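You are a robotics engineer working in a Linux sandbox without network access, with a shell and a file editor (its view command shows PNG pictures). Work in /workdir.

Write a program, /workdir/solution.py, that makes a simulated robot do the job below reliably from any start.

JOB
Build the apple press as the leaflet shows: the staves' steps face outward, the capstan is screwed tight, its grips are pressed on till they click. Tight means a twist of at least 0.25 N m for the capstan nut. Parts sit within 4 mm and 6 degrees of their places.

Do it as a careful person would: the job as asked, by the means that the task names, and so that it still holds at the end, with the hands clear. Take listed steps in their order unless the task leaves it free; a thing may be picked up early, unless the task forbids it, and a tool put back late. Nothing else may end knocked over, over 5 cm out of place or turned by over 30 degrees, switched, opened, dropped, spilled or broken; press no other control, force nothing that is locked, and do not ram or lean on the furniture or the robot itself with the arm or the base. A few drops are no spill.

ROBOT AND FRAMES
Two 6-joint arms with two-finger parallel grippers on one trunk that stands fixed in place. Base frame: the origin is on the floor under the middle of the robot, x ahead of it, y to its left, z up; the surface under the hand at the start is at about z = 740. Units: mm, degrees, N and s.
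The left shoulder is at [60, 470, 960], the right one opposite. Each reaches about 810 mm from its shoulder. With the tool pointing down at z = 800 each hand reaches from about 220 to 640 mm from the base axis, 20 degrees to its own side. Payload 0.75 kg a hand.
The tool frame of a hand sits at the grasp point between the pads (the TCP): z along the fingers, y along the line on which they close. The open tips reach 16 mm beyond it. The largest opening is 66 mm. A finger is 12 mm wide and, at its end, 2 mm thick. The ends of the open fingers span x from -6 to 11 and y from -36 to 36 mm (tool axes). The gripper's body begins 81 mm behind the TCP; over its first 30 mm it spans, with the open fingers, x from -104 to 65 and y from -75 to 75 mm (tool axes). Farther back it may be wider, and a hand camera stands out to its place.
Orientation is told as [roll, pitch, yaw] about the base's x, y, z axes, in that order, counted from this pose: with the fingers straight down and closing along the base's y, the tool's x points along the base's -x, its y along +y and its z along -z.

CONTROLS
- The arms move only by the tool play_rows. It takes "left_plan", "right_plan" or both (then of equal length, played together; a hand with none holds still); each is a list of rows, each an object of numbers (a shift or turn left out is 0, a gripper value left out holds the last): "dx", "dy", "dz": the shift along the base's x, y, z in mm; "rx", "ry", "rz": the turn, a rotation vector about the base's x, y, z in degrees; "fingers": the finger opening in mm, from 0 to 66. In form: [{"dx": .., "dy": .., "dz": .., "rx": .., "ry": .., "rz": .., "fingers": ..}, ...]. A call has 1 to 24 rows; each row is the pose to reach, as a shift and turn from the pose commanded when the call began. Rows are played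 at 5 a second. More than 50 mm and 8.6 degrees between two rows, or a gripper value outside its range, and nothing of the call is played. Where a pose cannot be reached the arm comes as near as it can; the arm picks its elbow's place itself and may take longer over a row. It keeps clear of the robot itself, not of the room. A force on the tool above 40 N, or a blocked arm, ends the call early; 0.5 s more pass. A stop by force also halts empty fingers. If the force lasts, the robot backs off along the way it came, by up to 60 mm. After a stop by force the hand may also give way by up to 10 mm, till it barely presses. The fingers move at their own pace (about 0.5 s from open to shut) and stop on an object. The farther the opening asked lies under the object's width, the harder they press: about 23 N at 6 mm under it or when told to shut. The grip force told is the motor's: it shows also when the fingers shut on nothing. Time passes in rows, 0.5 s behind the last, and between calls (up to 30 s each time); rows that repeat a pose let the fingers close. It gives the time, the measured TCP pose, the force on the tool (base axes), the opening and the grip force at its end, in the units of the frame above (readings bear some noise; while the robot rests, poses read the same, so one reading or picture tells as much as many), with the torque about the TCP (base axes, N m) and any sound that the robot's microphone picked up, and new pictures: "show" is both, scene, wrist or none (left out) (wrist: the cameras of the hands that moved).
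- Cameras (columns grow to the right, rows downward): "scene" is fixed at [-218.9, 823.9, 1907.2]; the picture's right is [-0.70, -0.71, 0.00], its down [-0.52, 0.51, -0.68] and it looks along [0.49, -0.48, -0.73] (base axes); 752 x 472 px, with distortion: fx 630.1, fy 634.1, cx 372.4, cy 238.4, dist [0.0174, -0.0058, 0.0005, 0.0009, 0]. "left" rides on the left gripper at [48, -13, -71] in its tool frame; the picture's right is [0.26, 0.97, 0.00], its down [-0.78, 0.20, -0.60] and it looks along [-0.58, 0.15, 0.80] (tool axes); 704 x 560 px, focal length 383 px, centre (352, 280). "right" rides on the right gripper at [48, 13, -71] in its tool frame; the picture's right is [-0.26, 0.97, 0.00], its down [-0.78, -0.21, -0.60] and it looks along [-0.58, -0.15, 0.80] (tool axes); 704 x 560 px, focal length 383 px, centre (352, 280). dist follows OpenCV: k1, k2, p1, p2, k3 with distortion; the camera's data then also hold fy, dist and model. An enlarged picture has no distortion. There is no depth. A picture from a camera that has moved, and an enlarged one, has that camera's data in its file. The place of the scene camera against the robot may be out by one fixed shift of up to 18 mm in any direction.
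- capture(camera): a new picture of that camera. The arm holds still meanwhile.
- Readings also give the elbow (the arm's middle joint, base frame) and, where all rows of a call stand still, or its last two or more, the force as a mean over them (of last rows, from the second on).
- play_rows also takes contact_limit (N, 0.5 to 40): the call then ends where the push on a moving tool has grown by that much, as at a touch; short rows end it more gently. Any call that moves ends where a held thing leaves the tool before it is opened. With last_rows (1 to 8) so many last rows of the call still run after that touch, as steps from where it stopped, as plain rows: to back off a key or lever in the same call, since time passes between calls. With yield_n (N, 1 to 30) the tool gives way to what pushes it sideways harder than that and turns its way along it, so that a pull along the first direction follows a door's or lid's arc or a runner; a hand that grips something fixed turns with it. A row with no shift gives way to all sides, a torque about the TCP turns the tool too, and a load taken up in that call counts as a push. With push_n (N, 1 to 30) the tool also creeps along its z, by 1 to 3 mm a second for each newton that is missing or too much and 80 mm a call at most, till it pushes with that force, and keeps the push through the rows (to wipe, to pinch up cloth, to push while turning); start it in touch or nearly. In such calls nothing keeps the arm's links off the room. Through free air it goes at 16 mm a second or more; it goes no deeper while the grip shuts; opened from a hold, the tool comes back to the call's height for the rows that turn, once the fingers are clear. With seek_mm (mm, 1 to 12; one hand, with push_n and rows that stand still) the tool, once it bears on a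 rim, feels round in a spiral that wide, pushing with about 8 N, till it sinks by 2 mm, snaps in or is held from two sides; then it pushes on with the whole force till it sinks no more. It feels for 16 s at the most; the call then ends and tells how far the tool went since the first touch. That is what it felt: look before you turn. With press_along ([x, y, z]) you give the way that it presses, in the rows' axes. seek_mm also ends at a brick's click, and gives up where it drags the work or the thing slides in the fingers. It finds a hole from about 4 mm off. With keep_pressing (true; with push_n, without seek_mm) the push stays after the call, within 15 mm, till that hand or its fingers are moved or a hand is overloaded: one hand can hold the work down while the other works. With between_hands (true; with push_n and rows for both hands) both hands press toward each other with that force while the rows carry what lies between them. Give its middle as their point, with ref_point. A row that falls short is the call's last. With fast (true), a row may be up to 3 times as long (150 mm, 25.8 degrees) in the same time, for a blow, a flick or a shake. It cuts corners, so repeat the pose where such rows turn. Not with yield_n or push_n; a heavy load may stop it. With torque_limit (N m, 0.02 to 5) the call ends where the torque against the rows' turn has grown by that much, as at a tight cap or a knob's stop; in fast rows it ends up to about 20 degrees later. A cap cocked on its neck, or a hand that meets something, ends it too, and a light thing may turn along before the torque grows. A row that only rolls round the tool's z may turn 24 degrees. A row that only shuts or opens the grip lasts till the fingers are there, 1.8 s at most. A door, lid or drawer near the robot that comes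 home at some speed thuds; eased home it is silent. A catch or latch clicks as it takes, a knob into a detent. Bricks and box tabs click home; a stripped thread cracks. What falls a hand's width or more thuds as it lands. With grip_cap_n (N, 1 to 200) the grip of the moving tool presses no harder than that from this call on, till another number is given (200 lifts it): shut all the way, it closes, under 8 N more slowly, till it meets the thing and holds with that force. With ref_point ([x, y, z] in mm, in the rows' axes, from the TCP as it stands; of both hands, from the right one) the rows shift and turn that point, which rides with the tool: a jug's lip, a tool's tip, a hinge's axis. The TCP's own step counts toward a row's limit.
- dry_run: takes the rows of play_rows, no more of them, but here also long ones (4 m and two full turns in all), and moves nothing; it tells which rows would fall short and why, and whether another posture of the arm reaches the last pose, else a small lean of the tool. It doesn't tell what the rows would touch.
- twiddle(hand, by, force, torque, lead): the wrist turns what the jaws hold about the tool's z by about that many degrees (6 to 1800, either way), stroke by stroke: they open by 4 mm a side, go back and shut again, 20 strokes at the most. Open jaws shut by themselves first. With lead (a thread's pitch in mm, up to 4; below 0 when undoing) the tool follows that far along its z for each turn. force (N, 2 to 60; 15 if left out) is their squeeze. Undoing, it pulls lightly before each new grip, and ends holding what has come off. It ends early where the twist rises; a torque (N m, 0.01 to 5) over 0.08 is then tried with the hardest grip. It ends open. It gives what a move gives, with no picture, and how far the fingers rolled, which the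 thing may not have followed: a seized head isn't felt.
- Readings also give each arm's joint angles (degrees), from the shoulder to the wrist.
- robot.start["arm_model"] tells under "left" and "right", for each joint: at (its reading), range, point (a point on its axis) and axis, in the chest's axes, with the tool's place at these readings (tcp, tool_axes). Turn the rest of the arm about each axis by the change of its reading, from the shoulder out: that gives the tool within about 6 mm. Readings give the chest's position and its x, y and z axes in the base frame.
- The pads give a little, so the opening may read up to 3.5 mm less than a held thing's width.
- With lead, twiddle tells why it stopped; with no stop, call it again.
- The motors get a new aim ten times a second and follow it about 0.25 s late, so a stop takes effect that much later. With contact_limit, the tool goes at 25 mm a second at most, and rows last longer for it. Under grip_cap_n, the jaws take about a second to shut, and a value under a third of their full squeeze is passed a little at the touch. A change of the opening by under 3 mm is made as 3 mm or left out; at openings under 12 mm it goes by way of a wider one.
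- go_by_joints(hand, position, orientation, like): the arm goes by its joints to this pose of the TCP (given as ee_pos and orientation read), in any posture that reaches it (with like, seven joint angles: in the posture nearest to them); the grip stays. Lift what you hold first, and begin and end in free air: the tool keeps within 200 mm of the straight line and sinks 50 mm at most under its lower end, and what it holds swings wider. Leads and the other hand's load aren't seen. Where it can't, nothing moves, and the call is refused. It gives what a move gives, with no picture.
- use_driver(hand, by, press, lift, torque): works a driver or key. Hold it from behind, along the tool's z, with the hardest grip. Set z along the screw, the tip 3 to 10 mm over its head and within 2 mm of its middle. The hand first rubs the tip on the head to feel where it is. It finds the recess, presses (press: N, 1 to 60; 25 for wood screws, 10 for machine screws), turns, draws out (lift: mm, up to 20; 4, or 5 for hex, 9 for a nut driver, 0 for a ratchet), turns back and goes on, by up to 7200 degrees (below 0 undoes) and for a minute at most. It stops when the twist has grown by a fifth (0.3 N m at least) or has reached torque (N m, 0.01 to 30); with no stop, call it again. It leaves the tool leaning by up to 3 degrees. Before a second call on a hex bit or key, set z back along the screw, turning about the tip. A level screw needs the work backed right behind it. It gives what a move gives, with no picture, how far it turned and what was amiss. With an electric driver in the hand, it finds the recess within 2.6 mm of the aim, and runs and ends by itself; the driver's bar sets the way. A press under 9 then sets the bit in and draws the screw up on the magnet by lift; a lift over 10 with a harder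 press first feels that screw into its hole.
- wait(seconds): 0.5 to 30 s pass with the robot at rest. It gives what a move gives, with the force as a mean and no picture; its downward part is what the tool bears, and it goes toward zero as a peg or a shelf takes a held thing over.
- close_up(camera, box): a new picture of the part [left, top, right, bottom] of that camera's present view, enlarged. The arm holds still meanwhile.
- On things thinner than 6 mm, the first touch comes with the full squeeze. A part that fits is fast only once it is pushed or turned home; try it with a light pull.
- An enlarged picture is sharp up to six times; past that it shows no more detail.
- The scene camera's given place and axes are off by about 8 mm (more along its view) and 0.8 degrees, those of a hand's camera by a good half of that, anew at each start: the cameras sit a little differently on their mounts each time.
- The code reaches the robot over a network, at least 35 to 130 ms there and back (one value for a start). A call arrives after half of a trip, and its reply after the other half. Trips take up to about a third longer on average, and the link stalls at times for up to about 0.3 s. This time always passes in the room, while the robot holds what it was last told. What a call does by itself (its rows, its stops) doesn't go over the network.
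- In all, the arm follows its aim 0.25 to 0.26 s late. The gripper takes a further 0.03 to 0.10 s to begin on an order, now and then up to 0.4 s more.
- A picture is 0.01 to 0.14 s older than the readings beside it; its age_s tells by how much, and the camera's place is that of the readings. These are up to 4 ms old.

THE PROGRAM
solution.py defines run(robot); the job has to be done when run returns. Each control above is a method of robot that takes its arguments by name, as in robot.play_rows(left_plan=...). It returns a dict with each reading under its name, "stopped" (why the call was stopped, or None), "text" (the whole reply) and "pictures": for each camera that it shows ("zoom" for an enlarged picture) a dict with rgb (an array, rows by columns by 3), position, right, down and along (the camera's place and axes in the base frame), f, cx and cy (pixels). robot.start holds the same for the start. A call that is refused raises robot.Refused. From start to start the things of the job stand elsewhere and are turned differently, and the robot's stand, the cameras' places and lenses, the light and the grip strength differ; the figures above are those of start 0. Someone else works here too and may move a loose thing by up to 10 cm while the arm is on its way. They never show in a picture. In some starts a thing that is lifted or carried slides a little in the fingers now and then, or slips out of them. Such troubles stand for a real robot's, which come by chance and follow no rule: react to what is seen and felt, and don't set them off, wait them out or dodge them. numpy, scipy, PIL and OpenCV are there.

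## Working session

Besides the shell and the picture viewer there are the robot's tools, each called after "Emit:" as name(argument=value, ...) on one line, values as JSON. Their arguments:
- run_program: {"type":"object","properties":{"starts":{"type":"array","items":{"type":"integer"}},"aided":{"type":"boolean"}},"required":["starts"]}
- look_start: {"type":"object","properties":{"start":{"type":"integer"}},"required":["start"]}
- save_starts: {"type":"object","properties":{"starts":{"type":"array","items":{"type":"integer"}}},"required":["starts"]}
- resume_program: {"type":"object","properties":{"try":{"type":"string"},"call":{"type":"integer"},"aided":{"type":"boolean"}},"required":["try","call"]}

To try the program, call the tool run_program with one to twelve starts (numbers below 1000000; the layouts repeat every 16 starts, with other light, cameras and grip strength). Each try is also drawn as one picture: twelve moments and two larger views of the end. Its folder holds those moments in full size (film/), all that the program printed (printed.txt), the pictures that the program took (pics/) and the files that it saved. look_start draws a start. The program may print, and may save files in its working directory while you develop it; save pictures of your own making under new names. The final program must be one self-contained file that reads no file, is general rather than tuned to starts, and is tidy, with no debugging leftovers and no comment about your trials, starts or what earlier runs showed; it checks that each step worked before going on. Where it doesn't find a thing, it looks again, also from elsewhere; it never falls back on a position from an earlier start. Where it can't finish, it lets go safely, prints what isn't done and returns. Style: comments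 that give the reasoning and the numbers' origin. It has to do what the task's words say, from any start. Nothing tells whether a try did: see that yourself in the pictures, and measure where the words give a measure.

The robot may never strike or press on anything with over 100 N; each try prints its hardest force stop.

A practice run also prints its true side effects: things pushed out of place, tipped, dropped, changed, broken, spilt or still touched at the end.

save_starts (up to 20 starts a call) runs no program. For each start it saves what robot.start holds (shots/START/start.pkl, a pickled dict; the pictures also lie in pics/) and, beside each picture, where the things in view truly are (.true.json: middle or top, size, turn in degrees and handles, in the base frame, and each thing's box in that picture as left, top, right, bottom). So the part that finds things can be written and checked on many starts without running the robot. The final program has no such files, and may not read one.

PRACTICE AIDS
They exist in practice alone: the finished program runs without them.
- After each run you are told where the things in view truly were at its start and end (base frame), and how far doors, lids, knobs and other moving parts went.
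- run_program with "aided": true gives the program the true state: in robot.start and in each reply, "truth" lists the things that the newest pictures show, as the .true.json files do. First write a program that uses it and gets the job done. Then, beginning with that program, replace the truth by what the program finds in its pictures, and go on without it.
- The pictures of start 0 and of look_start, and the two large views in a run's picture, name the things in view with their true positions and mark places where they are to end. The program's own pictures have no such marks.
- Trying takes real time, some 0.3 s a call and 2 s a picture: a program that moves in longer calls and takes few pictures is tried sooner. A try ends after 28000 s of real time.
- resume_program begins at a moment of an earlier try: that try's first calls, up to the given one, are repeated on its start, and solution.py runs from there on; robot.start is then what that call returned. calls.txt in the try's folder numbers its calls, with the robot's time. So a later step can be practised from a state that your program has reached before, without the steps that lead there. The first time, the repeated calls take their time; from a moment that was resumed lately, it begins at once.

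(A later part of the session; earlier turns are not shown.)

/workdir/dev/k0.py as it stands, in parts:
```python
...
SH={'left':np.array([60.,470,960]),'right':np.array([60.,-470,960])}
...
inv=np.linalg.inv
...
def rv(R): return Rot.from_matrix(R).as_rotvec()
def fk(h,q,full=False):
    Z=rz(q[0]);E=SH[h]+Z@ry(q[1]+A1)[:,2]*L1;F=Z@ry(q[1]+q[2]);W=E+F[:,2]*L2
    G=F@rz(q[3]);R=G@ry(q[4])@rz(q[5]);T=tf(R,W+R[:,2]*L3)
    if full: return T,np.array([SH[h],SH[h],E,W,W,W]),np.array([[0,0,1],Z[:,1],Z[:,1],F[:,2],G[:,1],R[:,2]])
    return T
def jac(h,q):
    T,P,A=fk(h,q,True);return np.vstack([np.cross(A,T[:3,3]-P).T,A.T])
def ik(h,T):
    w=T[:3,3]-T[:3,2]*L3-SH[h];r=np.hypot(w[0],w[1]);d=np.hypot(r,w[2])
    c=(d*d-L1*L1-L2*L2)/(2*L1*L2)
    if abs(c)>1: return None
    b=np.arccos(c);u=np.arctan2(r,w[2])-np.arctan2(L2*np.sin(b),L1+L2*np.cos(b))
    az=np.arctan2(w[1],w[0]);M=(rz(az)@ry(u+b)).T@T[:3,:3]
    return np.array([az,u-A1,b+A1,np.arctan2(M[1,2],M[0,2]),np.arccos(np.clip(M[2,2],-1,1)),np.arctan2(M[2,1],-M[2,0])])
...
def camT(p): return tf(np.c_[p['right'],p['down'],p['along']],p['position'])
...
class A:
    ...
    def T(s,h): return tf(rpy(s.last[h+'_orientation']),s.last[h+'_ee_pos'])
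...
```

```bash
cd /workdir; ls runs; python3 - <<'E'
import sys,glob;sys.path.insert(0,'dev')
from k0 import *
np.set_printoptions(precision=2,suppress=True,linewidth=200,floatmode='fixed',sign=' ')
log,m=pickle.load(open(glob.glob('runs/009_start1/log.pkl')[0],'rb'))
q0=ik('left',m[0]['path'][-1]);print(q0/D)
for i,e in enumerate(m):
    h=e['h'];qc=ik(h,e['path'][-1]);q=ik(h,e['T'])
    w=np.r_[e['state'][h+'_contact_force'],np.array(e['state'][h+'_ft_torque'])*1000]
    tau=jac(h,q).T@w/1000
    if i<50 or i>70: print(i,'W' if 'wait' in e else len(e['path']),(q-q0)/D,'err',(qc-q)/D,'tau',tau[:5].round(1))
E
```

```text
002_start1
003_start1
004_start1
005_start1
006_start1
007_start1
008_start1
009_start1
009_start2
[-27.66  41.35  58.61  13.73  47.16 -24.05]
0 9 [-0.13  0.41  0.63 -0.41  0.97 -0.18] err [ 0.13 -0.41 -0.63  0.41 -0.97  0.18] tau [ 0.20  1.50  4.80 -0.40  3.60]
1 W [-0.12  0.62  0.37 -0.21  0.76 -0.21] err [ 0.12 -0.62 -0.37  0.21 -0.76  0.21] tau [ 0.20  1.30  4.00 -0.30  3.00]
2 W [-0.05  0.72  0.17 -0.34  0.71 -0.04] err [ 0.05 -0.72 -0.17  0.34 -0.71  0.04] tau [ 0.10  1.00  2.90 -0.30  2.20]
3 W [-0.01  0.79  0.12 -0.25  0.50 -0.08] err [ 0.01 -0.79 -0.12  0.25 -0.50  0.08] tau [ 0.20  0.00  1.40 -0.10  1.20]
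4 1 [ 0.00  0.84  0.02 -0.31  0.42  0.40] err [ 0.05 -0.64  0.13  0.46 -0.27 -0.25] tau [-0.60 -2.10 -2.00 -0.00 -0.70]
5 1 [ 0.02  0.84  0.42 -0.00  0.21  0.39] err [ 0.08 -0.44 -0.12  0.30  0.09 -0.09] tau [-0.30 -3.30 -3.20  0.10 -1.30]
6 1 [ 0.00  1.06  0.79  0.41  0.38  0.33] err [ 0.15 -0.46 -0.34  0.04  0.07  0.12] tau [ 0.30 -0.10  1.50 -0.10  1.10]
7 1 [ 0.03  1.39  0.69  0.48  0.81  0.45] err [ 0.17 -0.59 -0.09  0.12 -0.21  0.15] tau [ 0.10 -0.10  2.10 -0.20  1.60]
8 1 [ 0.12  1.46  1.13  0.92  0.52  0.40] err [ 0.13 -0.46 -0.38 -0.17  0.23  0.35] tau [ 0.50 -1.50 -0.60  0.10 -0.10]
9 1 [ 0.16  1.62  1.17  0.68  0.98  0.76] err [ 0.14 -0.42 -0.27  0.22 -0.08  0.14] tau [ 0.00  0.10  2.10 -0.10  1.50]
10 1 [ 0.18  1.82  1.21  0.88  1.22  0.78] err [ 0.17 -0.42 -0.16  0.17 -0.17  0.27] tau [ 0.50 -0.30  1.60 -0.00  1.30]
11 1 [ 0.21  2.15  1.19  1.09  1.51  0.72] err [ 0.19 -0.55  0.01  0.11 -0.31  0.48] tau [ 0.10 -0.90  0.60 -0.10  0.60]
12 1 [ 0.31  2.11  1.86  1.26  0.97  1.10] err [ 0.14 -0.31 -0.51  0.09  0.38  0.25] tau [ 0.10 -2.40 -2.00  0.10 -0.60]
13 1 [ 0.37  2.50  1.74  1.17  1.29  1.46] err [ 0.13 -0.50 -0.24  0.33  0.21  0.04] tau [ 0.40 -0.80  1.20  0.00  1.10]
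14 1 [ 0.38  2.75  1.75  1.58  1.56  1.43] err [ 0.17 -0.55 -0.10  0.07  0.09  0.22] tau [ 0.00 -1.40  0.20 -0.10  0.50]
15 1 [ 0.39  2.94  1.74  1.79  1.74  1.56] err [ 0.21 -0.54  0.06  0.01  0.06  0.24] tau [ 0.10 -2.50 -2.40  0.20 -1.10]
16 1 [ 0.45  3.12  1.98  2.04  1.89  1.67] err [ 0.20 -0.52 -0.03 -0.09  0.06  0.28] tau [-0.20 -1.00  0.50 -0.00  0.60]
17 1 [ 0.54  3.40  2.06  2.04  2.13  1.91] err [ 0.16 -0.60  0.04  0.06 -0.03  0.19] tau [-0.00 -0.70  0.60 -0.10  0.60]
18 1 [ 0.53  3.41  2.48  2.50  2.14  1.72] err [ 0.22 -0.41 -0.23 -0.25  0.11  0.53] tau [ 0.00 -1.60 -0.50  0.00  0.00]
19 1 [ 0.77  3.47  2.56  2.26  2.10  2.16] err [ 0.03 -0.27 -0.16  0.14  0.30  0.24] tau [-0.80 -1.30 -1.30  0.00 -0.80]
20 1 [ 0.75  4.02  2.61  2.61  2.52  2.08] err [ 0.10 -0.62 -0.06 -0.06  0.03  0.47] tau [ 0.00 -0.60  1.20 -0.20  1.00]
21 1 [ 0.75  4.06  2.61  2.59  2.62  2.64] err [ 0.15 -0.46  0.09  0.11  0.08  0.06] tau [-0.50 -1.70 -0.90 -0.20 -0.40]
22 W [ 0.80  4.04  2.75  2.55  2.58  2.69] err [ 0.10 -0.44 -0.05  0.15  0.12  0.01] tau [-0.20 -2.00 -1.60 -0.00 -0.70]
23 W [ 0.80  4.13  2.87  2.63  2.60  2.62] err [ 0.10 -0.53 -0.17  0.07  0.10  0.08] tau [-0.50 -1.60 -1.00 -0.10 -0.30]
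24 W [ 0.87  4.36  2.90  2.59  2.74  2.70] err [ 0.03 -0.76 -0.20  0.11 -0.04 -0.00] tau [ 0.10 -0.60  0.20 -0.10  0.30]
25 1 [ 0.86  4.37  2.92  2.52  2.70  2.65] err [-0.01 -0.97 -0.37  0.03 -0.15 -0.10] tau [-0.10 -1.10 -0.60  0.10  0.10]
26 1 [ 0.85  4.35  2.94  2.46  2.69  2.58] err [-0.05 -1.15 -0.54 -0.06 -0.29 -0.18] tau [ 0.20  1.30  2.40 -0.10  1.60]
27 1 [ 0.87  4.35  2.76  2.26  2.72  2.67] err [-0.12 -1.35 -0.51 -0.01 -0.47 -0.42] tau [ 0.30  2.10  3.90 -0.20  2.60]
28 1 [ 0.85  4.35  2.78  2.17  2.06  2.46] err [-0.15 -1.55 -0.68 -0.07  0.04 -0.36] tau [ 0.30  0.60  0.10  0.10  0.00]
29 1 [ 0.75  4.28  2.83  2.06  2.08  2.26] err [-0.10 -1.68 -0.88 -0.11 -0.13 -0.31] tau [ 0.70  2.90  3.50 -0.10  1.70]
30 1 [ 0.72  4.35  2.38  1.63  2.17  2.31] err [-0.12 -1.95 -0.58  0.17 -0.37 -0.51] tau [-0.60  2.30  2.00 -0.20  0.90]
31 1 [ 0.71  4.40  2.20  1.43  2.11  1.64] err [-0.16 -2.20 -0.55  0.22 -0.46  0.01] tau [ 0.90  1.60  1.90  0.00  1.20]
32 1 [ 0.57  4.25  2.31  1.47  1.84  1.56] err [-0.07 -2.25 -0.81  0.03 -0.34 -0.06] tau [ 0.70  3.00  3.10 -0.20  1.70]
33 1 [ 0.50  4.27  2.22  1.25  1.56  1.45] err [-0.05 -2.47 -0.87  0.10 -0.21 -0.10] tau [ 0.40  2.20  1.50  0.00  0.60]
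34 1 [ 0.51  4.19  1.86  0.90  1.48  1.48] err [-0.11 -2.59 -0.66  0.30 -0.28 -0.28] tau [ 0.40  2.70  1.30 -0.00  0.20]
35 1 [ 0.38  4.27  1.52  1.22  1.46  0.99] err [-0.03 -2.87 -0.47 -0.17 -0.41  0.06] tau [ 0.90  2.80  1.10  0.00  0.10]
36 1 [ 0.35  4.24  1.04  0.89  1.46  0.98] err [-0.05 -3.04 -0.14  0.01 -0.56 -0.08] tau [ 0.60  4.00  3.30 -0.10  1.20]
37 1 [ 0.36  4.07  1.19  0.61  1.31  0.92] err [-0.11 -3.07 -0.44  0.14 -0.56 -0.17] tau [-0.10  3.60  2.80 -0.20  1.00]
38 1 [ 0.22  3.78  1.06  0.77  0.94  0.55] err [-0.02 -2.98 -0.46 -0.17 -0.34  0.05] tau [-0.40  1.60 -1.20 -0.10 -1.40]
39 1 [ 0.21  3.66  1.04  0.48  0.90  0.50] err [-0.06 -3.06 -0.59 -0.03 -0.45 -0.05] tau [-0.40  3.70  2.20 -0.20  0.50]
40 1 [ 0.12  3.42  0.91  0.59  0.78  0.22] err [-0.02 -3.02 -0.61 -0.29 -0.48  0.08] tau [ 0.00  2.50  0.60 -0.10 -0.20]
41 1 [ 0.11  3.21  0.87  0.33  0.54  0.15] err [-0.06 -3.01 -0.72 -0.18 -0.39 -0.00] tau [-0.40  3.60  1.90 -0.20  0.40]
42 1 [ 0.13  2.96  0.96  0.01  0.17  0.23] err [-0.13 -2.96 -0.96 -0.01 -0.17 -0.23] tau [ 0.40  3.80  2.70 -0.00  0.90]
43 1 [ 0.10  2.67  0.75 -0.29  0.27  0.14] err [-0.15 -2.87 -0.90  0.14 -0.42 -0.29] tau [ 0.40  3.00  1.60  0.00  0.40]
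44 1 [ 0.11  2.57  0.51 -0.63  0.19  0.17] err [-0.21 -2.97 -0.81  0.33 -0.49 -0.47] tau [ 0.30  4.20  2.90 -0.10  1.00]
45 1 [-0.11  2.51  0.11 -0.55  0.15 -0.16] err [-0.04 -3.11 -0.56  0.10 -0.60 -0.29] tau [-0.40  3.10  1.40 -0.20  0.20]
46 1 [-0.14  2.30 -0.00 -0.61 -0.19 -0.42] err [-0.06 -3.10 -0.60  0.01 -0.41 -0.18] tau [ 0.20  3.20  1.90 -0.10  0.50]
47 1 [-0.18  2.04  0.03 -0.77 -0.44 -0.48] err [-0.07 -3.04 -0.78  0.02 -0.31 -0.27] tau [ 0.60  4.10  2.70  0.00  0.90]
48 1 [-0.18  1.87 -0.33 -1.07 -0.55 -0.51] err [-0.12 -3.07 -0.57  0.17 -0.35 -0.39] tau [-0.60  4.30  3.00 -0.30  1.00]
49 W [-0.23  1.94 -0.67 -1.03 -0.36 -0.53] err [-0.07 -3.14 -0.23  0.13 -0.54 -0.37] tau [ 0.80  2.80  1.30  0.10  0.10]
71 1 [ 0.68  3.27  2.32  2.05  2.00  1.91] err [ 0.02 -0.47 -0.22  0.05  0.10  0.19] tau [-0.50 -2.40 -1.40  0.10 -0.20]
72 W [ 0.69  3.27  2.41  2.07  1.90  1.88] err [ 0.01 -0.47 -0.31  0.03  0.20  0.22] tau [-0.20 -1.40 -0.30  0.00  0.30]
73 W [ 0.75  3.37  2.34  2.00  1.95  1.99] err [-0.05 -0.57 -0.24  0.10  0.15  0.11] tau [ 0.40 -1.20  0.20  0.20  0.70]
74 W [ 0.80  3.50  2.51  1.94  1.84  2.03] err [-0.10 -0.70 -0.41  0.16  0.26  0.07] tau [-0.10 -0.60  0.40  0.00  0.60]
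75 1 [-1.21  1.98  5.77 -0.60 -0.49 -0.83] err [-0.09 -3.18  0.33 -0.30 -0.41 -0.07] tau [-0.70  0.20 -4.60  0.20 -3.40]
76 1 [ 0.54  3.21  3.04  2.03  1.87  1.71] err [ 0.16 -0.41 -0.94  0.07  0.23  0.39] tau [ 1.10  1.80  5.10 -0.30  3.40]
77 1 [-1.18  2.45  4.91 -0.67  0.10 -0.51] err [-0.12 -3.65  1.19 -0.23 -1.00 -0.39] tau [-0.70 -0.60 -4.70  0.20 -3.30]
78 1 [ 0.54  3.23  2.64  1.71  2.39  1.84] err [ 0.16 -0.43 -0.54  0.39 -0.29  0.26] tau [ 0.90  1.70  5.00 -0.30  3.30]
79 4 [-1.21  1.94  5.43 -0.62 -0.22 -0.75] err [-0.09 -3.14  0.67 -0.28 -0.68 -0.15] tau [-1.00 -1.30 -5.20  0.20 -3.40]
80 4 [ 0.46  3.33  2.67  2.02  2.13  1.71] err [ 0.24 -0.53 -0.57  0.08 -0.03  0.39] tau [ 1.00  1.80  4.90 -0.30  3.20]
81 4 [-1.20  1.85  5.62 -0.60 -0.20 -0.86] err [-0.10 -3.05  0.48 -0.30 -0.70 -0.04] tau [-1.00 -0.30 -4.60  0.20 -3.30]
82 4 [ 0.75  3.98  1.24  1.41  3.06  2.36] err [-0.05 -1.18  0.86  0.69 -0.96 -0.26] tau [ 1.10  1.80  5.10 -0.30  3.40]
83 3 [-1.21  2.12  5.38 -0.78 -0.06 -0.83] err [-0.09 -3.32  0.72 -0.12 -0.84 -0.07] tau [-0.30 -0.10 -4.50  0.30 -3.30]
84 3 [ 0.48  3.28  2.70  1.78  2.16  1.98] err [ 0.22 -0.48 -0.60  0.32 -0.06  0.12] tau [ 0.90  1.30  4.70 -0.30  3.20]
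85 3 [-1.05  1.83  5.57 -1.19 -0.11 -0.31] err [-0.25 -3.03  0.53  0.29 -0.79 -0.59] tau [-0.10 -0.60 -4.90  0.30 -3.50]
86 3 [ 0.45  3.16  3.02  1.99  1.94  1.59] err [ 0.25 -0.36 -0.92  0.11  0.16  0.51] tau [ 0.20  1.60  5.00 -0.50  3.30]
87 6 [-1.24  1.64  6.06 -0.59 -0.66 -0.86] err [-0.06 -2.84  0.04 -0.31 -0.24 -0.04] tau [-0.80 -0.80 -4.90  0.20 -3.40]
88 6 [ 0.57  3.34  2.75  1.86  1.96  1.88] err [ 0.13 -0.54 -0.65  0.24  0.14  0.22] tau [ 0.80  1.50  4.60 -0.30  3.10]
89 6 [-1.23  1.71  6.39 -0.71 -1.12 -0.92] err [-0.07 -2.91 -0.29 -0.19  0.22  0.02] tau [-0.40  0.90 -2.50  0.10 -2.30]
90 6 [ 0.59  3.49  2.54  1.84  2.14  1.85] err [ 0.11 -0.69 -0.44  0.26 -0.04  0.25] tau [ 0.60  1.00  4.00 -0.30  2.80]
91 8 [-1.19  1.96  5.55 -0.85 -0.10 -0.86] err [-0.11 -3.16  0.55 -0.05 -0.80 -0.04] tau [-0.70 -0.50 -4.90  0.20 -3.50]
92 8 [ 0.53  3.15  3.11  1.87  1.91  1.82] err [ 0.17 -0.35 -1.01  0.23  0.19  0.28] tau [ 0.70  1.30  4.50 -0.30  3.10]
93 8 [-1.20  1.98  5.70 -0.87 -0.40 -0.88] err [-0.10 -3.18  0.40 -0.03 -0.50 -0.02] tau [-0.10 -0.30 -4.80  0.20 -3.40]
94 8 [ 0.59  3.01  3.49  1.77  1.50  1.96] err [ 0.11 -0.21 -1.39  0.33  0.60  0.14] tau [ 0.70  1.50  5.00 -0.30  3.30]
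95 11 [-1.27  1.78  5.83 -0.77 -0.41 -0.65] err [-0.03 -2.98  0.27 -0.13 -0.49 -0.25] tau [-0.50 -0.20 -4.50  0.20 -3.20]
96 11 [ 0.64  3.18  2.96  1.83  1.78  2.03] err [ 0.06 -0.38 -0.86  0.27  0.32  0.07] tau [ 0.30  2.20  5.20 -0.40  3.20]
97 11 [-1.18  1.66  6.11 -0.62 -0.53 -0.97] err [-0.12 -2.86 -0.01 -0.28 -0.37  0.07] tau [-0.70 -0.40 -4.90  0.20 -3.50]
98 11 [ 0.52  3.19  2.82  2.03  2.31  1.94] err [ 0.18 -0.39 -0.72  0.07 -0.21  0.16] tau [ 0.20  1.40  4.20 -0.40  2.80]
```

```bash
cd /workdir; python3 - <<'E'
import sys,glob;sys.path.insert(0,'dev')
from k0 import *
np.set_printoptions(precision=2,suppress=True,linewidth=200,floatmode='fixed',sign=' ')
def qr(st,h):
    q=np.delete(np.array(st[h+'_joint angles']),2)*D
    return q*([-1,1,1,-1,1,-1] if h=='left' else 1)
for run in('008_start1','009_start1','009_start2'):
    log,m=pickle.load(open(f'runs/{run}/log.pkl','rb'))
    for h in SH:
        E=np.array([np.r_[e['T'][:3,3]-fk(h,qr(e['state'],h))[:3,3],rv(e['T'][:3,:3]@fk(h,qr(e['state'],h))[:3,:3].T)/D] for e in m if e['h']==h])
        if len(E):print(run,h,E.mean(0),E.std(0))
    if log:
        M=np.array([(inv(fk(l['cam'],qr(l['state'],l['cam'])))@camT(l['pic']))[:3].ravel() for l in log if l['cam']=='left']);print(M.mean(0),M.std(0)*[57,57,57,1,57,57,57,1,57,57,57,1])
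for run in('009_start1','009_start2'):
  log,m=pickle.load(open(f'runs/{run}/log.pkl','rb'))
  q0=ik('left',m[0]['path'][-1])
  for i,e in enumerate(m):
    h=e['h'];qc=ik(h,e['path'][-1]);q=qr(e['state'],h)
    if (run=='009_start1' and (i<12 or 20<i<40 or 72<i<92)) or i>94: print(i,'W' if 'wait' in e else len(e['path']),'err',(qc-q)/D,e['T'][:3,3]-e['path'][-1][:3,3])
E
```

```text
008_start1 left [-0.36  0.17  0.21 -0.04 -0.01  0.01] [ 0.24  0.26  0.32  0.05  0.07  0.06]
008_start1 right [-0.19 -0.25  0.31  0.05 -0.01 -0.03] [ 0.28  0.22  0.35  0.05  0.05  0.05]
[  0.26  -0.77  -0.58  48.35   0.97   0.21   0.15 -12.94   0.00  -0.60   0.80 -71.83] [ 0.16  0.07  0.10  0.51  0.04  0.15  0.13  0.53  0.13  0.08  0.06  0.37]
009_start1 left [-0.23  0.13  0.40 -0.03 -0.05  0.04] [ 0.25  0.33  0.38  0.04  0.05  0.05]
009_start2 left [-0.26  0.12  0.39 -0.03 -0.05  0.04] [ 0.21  0.32  0.37  0.05  0.05  0.05]
0 9 err [ 0.14 -0.55 -0.49  0.43 -1.04  0.15] [ -5.80   0.80 -11.00]
1 W err [ 0.04 -0.75 -0.19  0.33 -0.84  0.05] [ -4.20   0.60 -11.10]
2 W err [ 0.04 -0.85 -0.09  0.33 -0.74  0.05] [ -3.30   0.60 -10.80]
3 W err [ 0.04 -0.95  0.21  0.33 -0.64  0.05] [ -2.40   0.70 -10.80]
4 1 err [ 0.09 -0.75  0.36  0.48 -0.39 -0.30] [-1.37 -1.03 -7.10]
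5 1 err [ 0.14 -0.65  0.21  0.33 -0.14 -0.15] [-1.22 -1.27 -5.82]
6 1 err [ 0.09 -0.65 -0.04  0.18 -0.09 -0.00] [-2.06 -0.92 -7.44]
7 1 err [ 0.14 -0.65  0.01  0.13 -0.24  0.05] [-2.17 -1.18 -7.69]
8 1 err [ 0.19 -0.55 -0.24 -0.12  0.21  0.30] [-1.56 -0.55 -7.24]
9 1 err [ 0.14 -0.55 -0.09  0.23 -0.14  0.15] [-2.44 -1.03 -6.81]
10 1 err [ 0.19 -0.55 -0.04  0.18 -0.19  0.20] [-2.39 -1.31 -6.20]
11 1 err [ 0.14 -0.65  0.11  0.13 -0.34  0.35] [-2.23 -1.31 -6.60]
21 1 err [ 0.14 -0.55  0.21  0.23 -0.04 -0.05] [-0.84 -1.72 -4.41]
22 W err [ 0.14 -0.65  0.21  0.13 -0.04 -0.05] [-1.14 -1.12 -5.11]
23 W err [ 0.04 -0.65  0.11  0.13 -0.04 -0.05] [-1.74 -0.62 -6.81]
24 W err [ 0.04 -0.85 -0.09  0.13 -0.04 -0.05] [-2.34  0.48 -9.71]
25 1 err [-0.01 -1.05 -0.24  0.08 -0.19 -0.20] [ -3.30   1.85 -13.16]
26 1 err [-0.06 -1.25 -0.39  0.03 -0.34 -0.35] [ -4.33   3.12 -16.43]
27 1 err [-0.11 -1.45 -0.44 -0.02 -0.49 -0.50] [ -4.64   4.18 -18.71]
28 1 err [-0.16 -1.65 -0.49 -0.07 -0.04 -0.35] [ -4.04   4.04 -21.30]
29 1 err [-0.11 -1.85 -0.64 -0.02 -0.19 -0.50] [ -5.52   4.48 -24.32]
30 1 err [-0.16 -2.05 -0.39  0.23 -0.44 -0.55] [ -5.48   4.02 -25.84]
31 1 err [-0.11 -2.25 -0.54  0.18 -0.39 -0.00] [ -5.72   4.55 -28.68]
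32 1 err [-0.06 -2.45 -0.59  0.03 -0.44 -0.15] [ -6.54   4.37 -30.74]
33 1 err [-0.01 -2.55 -0.74  0.08 -0.29 -0.20] [ -6.74   3.99 -33.41]
34 1 err [-0.06 -2.75 -0.39  0.33 -0.44 -0.25] [ -6.13   3.89 -33.80]
35 1 err [-0.01 -2.95 -0.44 -0.12 -0.49 -0.00] [ -5.59   4.09 -35.50]
36 1 err [-0.06 -3.05 -0.09  0.03 -0.54 -0.15] [ -4.94   3.47 -35.71]
37 1 err [-0.11 -3.25 -0.14  0.18 -0.69 -0.30] [ -5.86   4.35 -38.14]
38 1 err [-0.06 -3.15 -0.29 -0.17 -0.44 -0.05] [ -5.07   3.62 -36.89]
39 1 err [-0.11 -3.15 -0.44  0.08 -0.59 -0.20] [ -5.76   4.18 -38.94]
73 W err [-0.06 -0.65 -0.09  0.13  0.06  0.05] [-1.24  0.84 -7.70]
74 W err [-0.06 -0.85 -0.19  0.23  0.16  0.05] [ -1.64   1.44 -10.10]
75 1 err [-0.06 -3.25  0.51 -0.17 -0.54 -0.25] [ -2.44   3.62 -32.91]
76 1 err [ 0.14 -0.55 -0.69  0.13  0.06  0.25] [ -4.44  -0.06 -10.30]
77 1 err [-0.16 -3.75  1.31 -0.27 -1.04 -0.45] [ -1.04   3.32 -33.41]
78 1 err [ 0.14 -0.55 -0.39  0.43 -0.34  0.15] [-4.64 -0.56 -8.90]
79 4 err [-0.06 -3.25  0.81 -0.17 -0.74 -0.25] [ -1.74   3.32 -30.71]
80 4 err [ 0.24 -0.65 -0.49  0.13 -0.04  0.35] [-4.14 -1.06 -9.60]
81 4 err [-0.06 -3.15  0.61 -0.27 -0.74 -0.15] [ -2.34   3.82 -31.01]
82 4 err [-0.06 -1.25  0.91  0.63 -0.94 -0.25] [-1.24 -0.16 -9.10]
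83 3 err [-0.06 -3.45  0.91 -0.17 -1.04 -0.05] [ -2.34   3.32 -32.61]
84 3 err [ 0.14 -0.55 -0.49  0.43 -0.14 -0.05] [-4.54 -1.26 -9.50]
85 3 err [-0.26 -3.15  0.71  0.33 -0.94 -0.65] [ -2.44   4.12 -30.91]
86 3 err [ 0.24 -0.45 -0.89  0.13  0.16  0.45] [-4.94 -0.96 -9.80]
87 6 err [-0.06 -2.95  0.21 -0.27 -0.34 -0.15] [ -2.94   3.32 -30.91]
88 6 err [ 0.14 -0.65 -0.59  0.33  0.06  0.05] [ -3.84  -0.46 -10.20]
89 6 err [-0.06 -3.05  0.01 -0.07  0.06 -0.25] [ -3.34   3.12 -33.21]
90 6 err [ 0.14 -0.75 -0.39  0.33 -0.04  0.15] [ -3.54  -0.26 -10.70]
91 8 err [-0.06 -3.25  0.71 -0.07 -0.94 -0.05] [ -2.74   3.52 -32.01]
95 11 err [-0.06 -3.15  0.51 -0.07 -0.54 -0.35] [ -3.14   2.82 -31.41]
96 11 err [ 0.04 -0.45 -0.69  0.33  0.26 -0.05] [-3.74  0.14 -9.60]
97 11 err [-0.16 -2.95  0.11 -0.27 -0.34 -0.05] [ -3.24   4.32 -31.71]
98 11 err [ 0.14 -0.45 -0.59  0.13 -0.24 -0.05] [-4.74  0.14 -9.30]
95 11 err [-0.16 -3.05  0.21  0.03 -0.44 -0.45] [ -3.24   3.62 -31.91]
96 11 err [ 0.14 -0.65 -0.29  0.13 -0.34  0.05] [-3.74  0.34 -9.60]
97 11 err [-0.16 -2.95  0.11 -0.07 -0.34 -0.45] [ -3.04   4.02 -31.51]
98 11 err [ 0.14 -0.65 -0.59  0.03  0.06  0.05] [ -3.84  -0.06 -10.30]
```

```bash
cd /workdir
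python3 - <<'E'
import sys,glob;sys.path.insert(0,'dev')
import k0
from e0 import *
def qr(st,h):
    q=np.delete(np.array(st[h+'_joint angles']),2)*D
    return q*([-1,1,1,-1,1,-1] if h=='left' else 1)
m=pickle.load(open(f'runs/008_start1/log.pkl','rb'))[1]+pickle.load(open(f'runs/009_start1/log.pkl','rb'))[1][::5]
def f(x):
    k0.L1,k0.A1,k0.L2,k0.L3=x[0],x[1]*D,x[2],x[3]
    return np.concatenate([e['T'][:3,3]-fk(e['h'],qr(e['state'],e['h']))[:3,3]-x[4:7] for e in m])
o=least_squares(lambda x:f(np.r_[305.94,11.31,300,x,0,0,0]),[199.8]);print(o.x,o.fun.std())
o=least_squares(f,[305.94,11.31,300,199.8,0,0,0]);print(o.x,o.fun.std())
for s in range(4):
    am=pickle.load(open(f'shots/{s}/start.pkl','rb'))['arm_model']
    for h in SH:
        P=np.array(am[h]['point']);print(np.linalg.norm(P[3]-P[1]),np.linalg.norm(P[5]-P[3]),np.linalg.norm(P[5]-am[h]['tcp']))
E
```

```text
[199.4] 0.3285748365194006
[305.81  11.24 300.02 199.9   -0.01   0.     0.29] 0.29077922852586974
305.8167261612746 299.9837662274411 199.81171136847811
305.83874836259713 299.96848167765893 199.71865210840974
305.88443896347525 299.98403290842 199.81363817317376
305.8086656718544 299.9933665933299 199.7090133168756
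305.8086656718544 300.03554789391205 199.81146113273883
305.9141873140244 299.9826828335262 199.71802622697834
305.8731272930004 300.01034982146865 199.70793674764158
305.86614719514154 300.0154329363741 199.7177508385271
```

```bash
cd /workdir; ls -la . dev tmp runs; cat dev/k0.py
```

```text
.:
total 44
drwxr-xr-x  8 agent agent 4096 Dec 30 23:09 .
drwxr-xr-x 22 root  root  4096 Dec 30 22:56 ..
drwxr-xr-x  2 agent agent 4096 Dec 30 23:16 dev
drwxr-xr-x  2 agent agent 4096 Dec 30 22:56 pics
drwxr-xr-x 11 agent agent 4096 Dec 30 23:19 runs
drwxr-xr-x 18 agent agent 4096 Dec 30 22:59 shots
-rw-r--r--  1 agent agent 4573 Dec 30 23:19 solution.py
drwxr-xr-x  3 agent agent 4096 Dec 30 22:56 start0
drwxr-xr-x  2 agent agent 4096 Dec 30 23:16 tmp

dev:
total 44
drwxr-xr-x 2 agent agent 4096 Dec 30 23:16 .
drwxr-xr-x 8 agent agent 4096 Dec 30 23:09 ..
-rw-r--r-- 1 agent agent  640 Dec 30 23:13 b1.py
-rw-r--r-- 1 agent agent 2689 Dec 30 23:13 b2.py
-rw-r--r-- 1 agent agent 3452 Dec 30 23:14 b3.py
-rw-r--r-- 1 agent agent  457 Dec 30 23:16 b4.py
-rw-r--r-- 1 agent agent 2197 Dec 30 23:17 b5.py
-rw-r--r-- 1 agent agent 2972 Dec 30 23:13 e0.py
-rw-r--r-- 1 agent agent 3850 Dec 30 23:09 k0.py
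-rw-r--r-- 1 agent agent  739 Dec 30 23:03 mont.py
-rw-r--r-- 1 agent agent 1829 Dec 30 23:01 x0.py

runs:
total 44
drwxr-xr-x 11 agent agent 4096 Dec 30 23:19 .
drwxr-xr-x  8 agent agent 4096 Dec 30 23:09 ..
drwxr-xr-x  3 agent agent 4096 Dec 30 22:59 002_start1
drwxr-xr-x  4 agent agent 4096 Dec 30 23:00 003_start1
drwxr-xr-x  4 agent agent 4096 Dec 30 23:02 004_start1
drwxr-xr-x  4 agent agent 4096 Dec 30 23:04 005_start1
drwxr-xr-x  4 agent agent 4096 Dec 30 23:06 006_start1
drwxr-xr-x  4 agent agent 4096 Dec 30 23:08 007_start1
drwxr-xr-x  4 agent agent 4096 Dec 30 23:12 008_start1
drwxr-xr-x  4 agent agent 4096 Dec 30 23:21 009_start1
drwxr-xr-x  4 agent agent 4096 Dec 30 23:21 009_start2

tmp:
total 154416
drwxr-xr-x 2 agent agent     4096 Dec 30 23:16 .
drwxr-xr-x 8 agent agent     4096 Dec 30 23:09 ..
-rw-r--r-- 1 agent agent 73713897 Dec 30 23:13 b2.pkl
-rw-r--r-- 1 agent agent 73714366 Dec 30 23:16 b3.pkl
-rw-r--r-- 1 agent agent  2452932 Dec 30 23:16 m.png
-rw-r--r-- 1 agent agent  4126929 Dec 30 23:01 m0.png
-rw-r--r-- 1 agent agent  4096556 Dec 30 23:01 m8.png
import numpy as np, pickle
from scipy.spatial.transform import Rotation as Rot
D=np.pi/180
R0=np.diag([-1.,1,-1])
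SH={'left':np.array([60.,470,960]),'right':np.array([60.,-470,960])}
L1=np.hypot(300,60);A1=np.arctan2(60,300);L2=300.;L3=199.8
LO=np.array([-175,-104,2,-175,-105,-175.])*D;HI=np.array([175,70,178,175,126,175.])*D
def rx(a): c,s=np.cos(a),np.sin(a);return np.array([[1,0,0],[0,c,-s],[0,s,c]])
def ry(a): c,s=np.cos(a),np.sin(a);return np.array([[c,0,s],[0,1,0],[-s,0,c]])
def rz(a): c,s=np.cos(a),np.sin(a);return np.array([[c,-s,0],[s,c,0],[0,0,1]])
def tf(R=np.eye(3),p=(0,0,0)):
    T=np.eye(4);T[:3,:3]=R;T[:3,3]=p;return T
inv=np.linalg.inv
def rpy(o): return Rot.from_euler('xyz',o,degrees=True).as_matrix()@R0
def torpy(R): return Rot.from_matrix(R@R0).as_euler('xyz',degrees=True)
def rv(R): return Rot.from_matrix(R).as_rotvec()
def fk(h,q,full=False):
    Z=rz(q[0]);E=SH[h]+Z@ry(q[1]+A1)[:,2]*L1;F=Z@ry(q[1]+q[2]);W=E+F[:,2]*L2
    G=F@rz(q[3]);R=G@ry(q[4])@rz(q[5]);T=tf(R,W+R[:,2]*L3)
    if full: return T,np.array([SH[h],SH[h],E,W,W,W]),np.array([[0,0,1],Z[:,1],Z[:,1],F[:,2],G[:,1],R[:,2]])
    return T
def jac(h,q):
    T,P,A=fk(h,q,True);return np.vstack([np.cross(A,T[:3,3]-P).T,A.T])
def ik(h,T):
    w=T[:3,3]-T[:3,2]*L3-SH[h];r=np.hypot(w[0],w[1]);d=np.hypot(r,w[2])
    c=(d*d-L1*L1-L2*L2)/(2*L1*L2)
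    if abs(c)>1: return None
    b=np.arccos(c);u=np.arctan2(r,w[2])-np.arctan2(L2*np.sin(b),L1+L2*np.cos(b))
    az=np.arctan2(w[1],w[0]);M=(rz(az)@ry(u+b)).T@T[:3,:3]
    return np.array([az,u-A1,b+A1,np.arctan2(M[1,2],M[0,2]),np.arccos(np.clip(M[2,2],-1,1)),np.arctan2(M[2,1],-M[2,0])])
def ok(q,m=4*D): return q is not None and (q>LO+m).all() and (q<HI-m).all() and q[2]>28*D and q[4]>15*D
def tool(p,az,tilt,spin=0): return tf(rz(az*D)@ry(-tilt*D)@R0@rz(spin*D),p)
def camT(p): return tf(np.c_[p['right'],p['down'],p['along']],p['position'])
def proj(p,X):
    d=np.atleast_2d(X)-p['position'];z=d@p['along']
    return np.c_[p['cx']+p['f']*(d@p['right'])/z,p['cy']+p['f']*(d@p['down'])/z]
class A:
    def __init__(s,robot):
        s.r=robot; s.last={k:v for k,v in robot.start.items() if k!='pictures'}; s.log=[]; s.mlog=[]; s.cmd={}
        for h in SH:
            r=s.upd(robot.go_by_joints(hand=h,position=s.last[h+'_ee_pos'],orientation=[0,0,0]))
            s.cmd[h]=tf(R0,robot.start[h+'_ee_pos'])
    def upd(s,r):
        s.last.update({k:v for k,v in r.items() if k!='pictures'}); return r
    def T(s,h): return tf(rpy(s.last[h+'_orientation']),s.last[h+'_ee_pos'])
    def play(s,h,Ts,fingers=None,**kw):
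        for k in range(0,len(Ts),24):
            C=s.cmd[h];rows=[]
            for T in Ts[k:k+24]:
                row=dict(zip(['dx','dy','dz','rx','ry','rz'],map(float,np.r_[T[:3,3]-C[:3,3],rv(T[:3,:3]@C[:3,:3].T)/D])))
                if fingers is not None: row['fingers']=fingers
                rows.append(row)
            r=s.upd(s.r.play_rows(**{h+'_plan':rows},**kw)); s.cmd[h]=T
            s.mlog.append(dict(h=h,path=Ts[k:k+24],T=s.T(h),state=dict(s.last)))
            if r['stopped']: print('stopped',r['stopped']);break
        return r
    def jmove(s,h,q,hold=0,**kw):
        q0=ik(h,s.cmd[h]);n=1
        while True:
            Ts=[fk(h,q0+(q-q0)*i/n) for i in range(n+1)]
            if all(np.linalg.norm(a[:3,3]-b[:3,3])<45 and np.linalg.norm(rv(a[:3,:3]@b[:3,:3].T))<8*D for a,b in zip(Ts,Ts[1:])):break
            n+=1
        return s.play(h,Ts[1:]+Ts[-1:]*hold,**kw)
    def shot(s,cam,box=None,tag=''):
        r=s.r.capture(camera=cam) if box is None else s.r.close_up(camera=cam,box=[int(round(b)) for b in box])
        p=list(r['pictures'].values())[0]
        s.log.append(dict(tag=tag,cam=cam,box=box,pic=p,state=dict(s.last),truth=r.get('truth'),cmd=dict(s.cmd)))
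        return p
    def save(s): pickle.dump((s.log,s.mlog),open('log.pkl','wb'))
```

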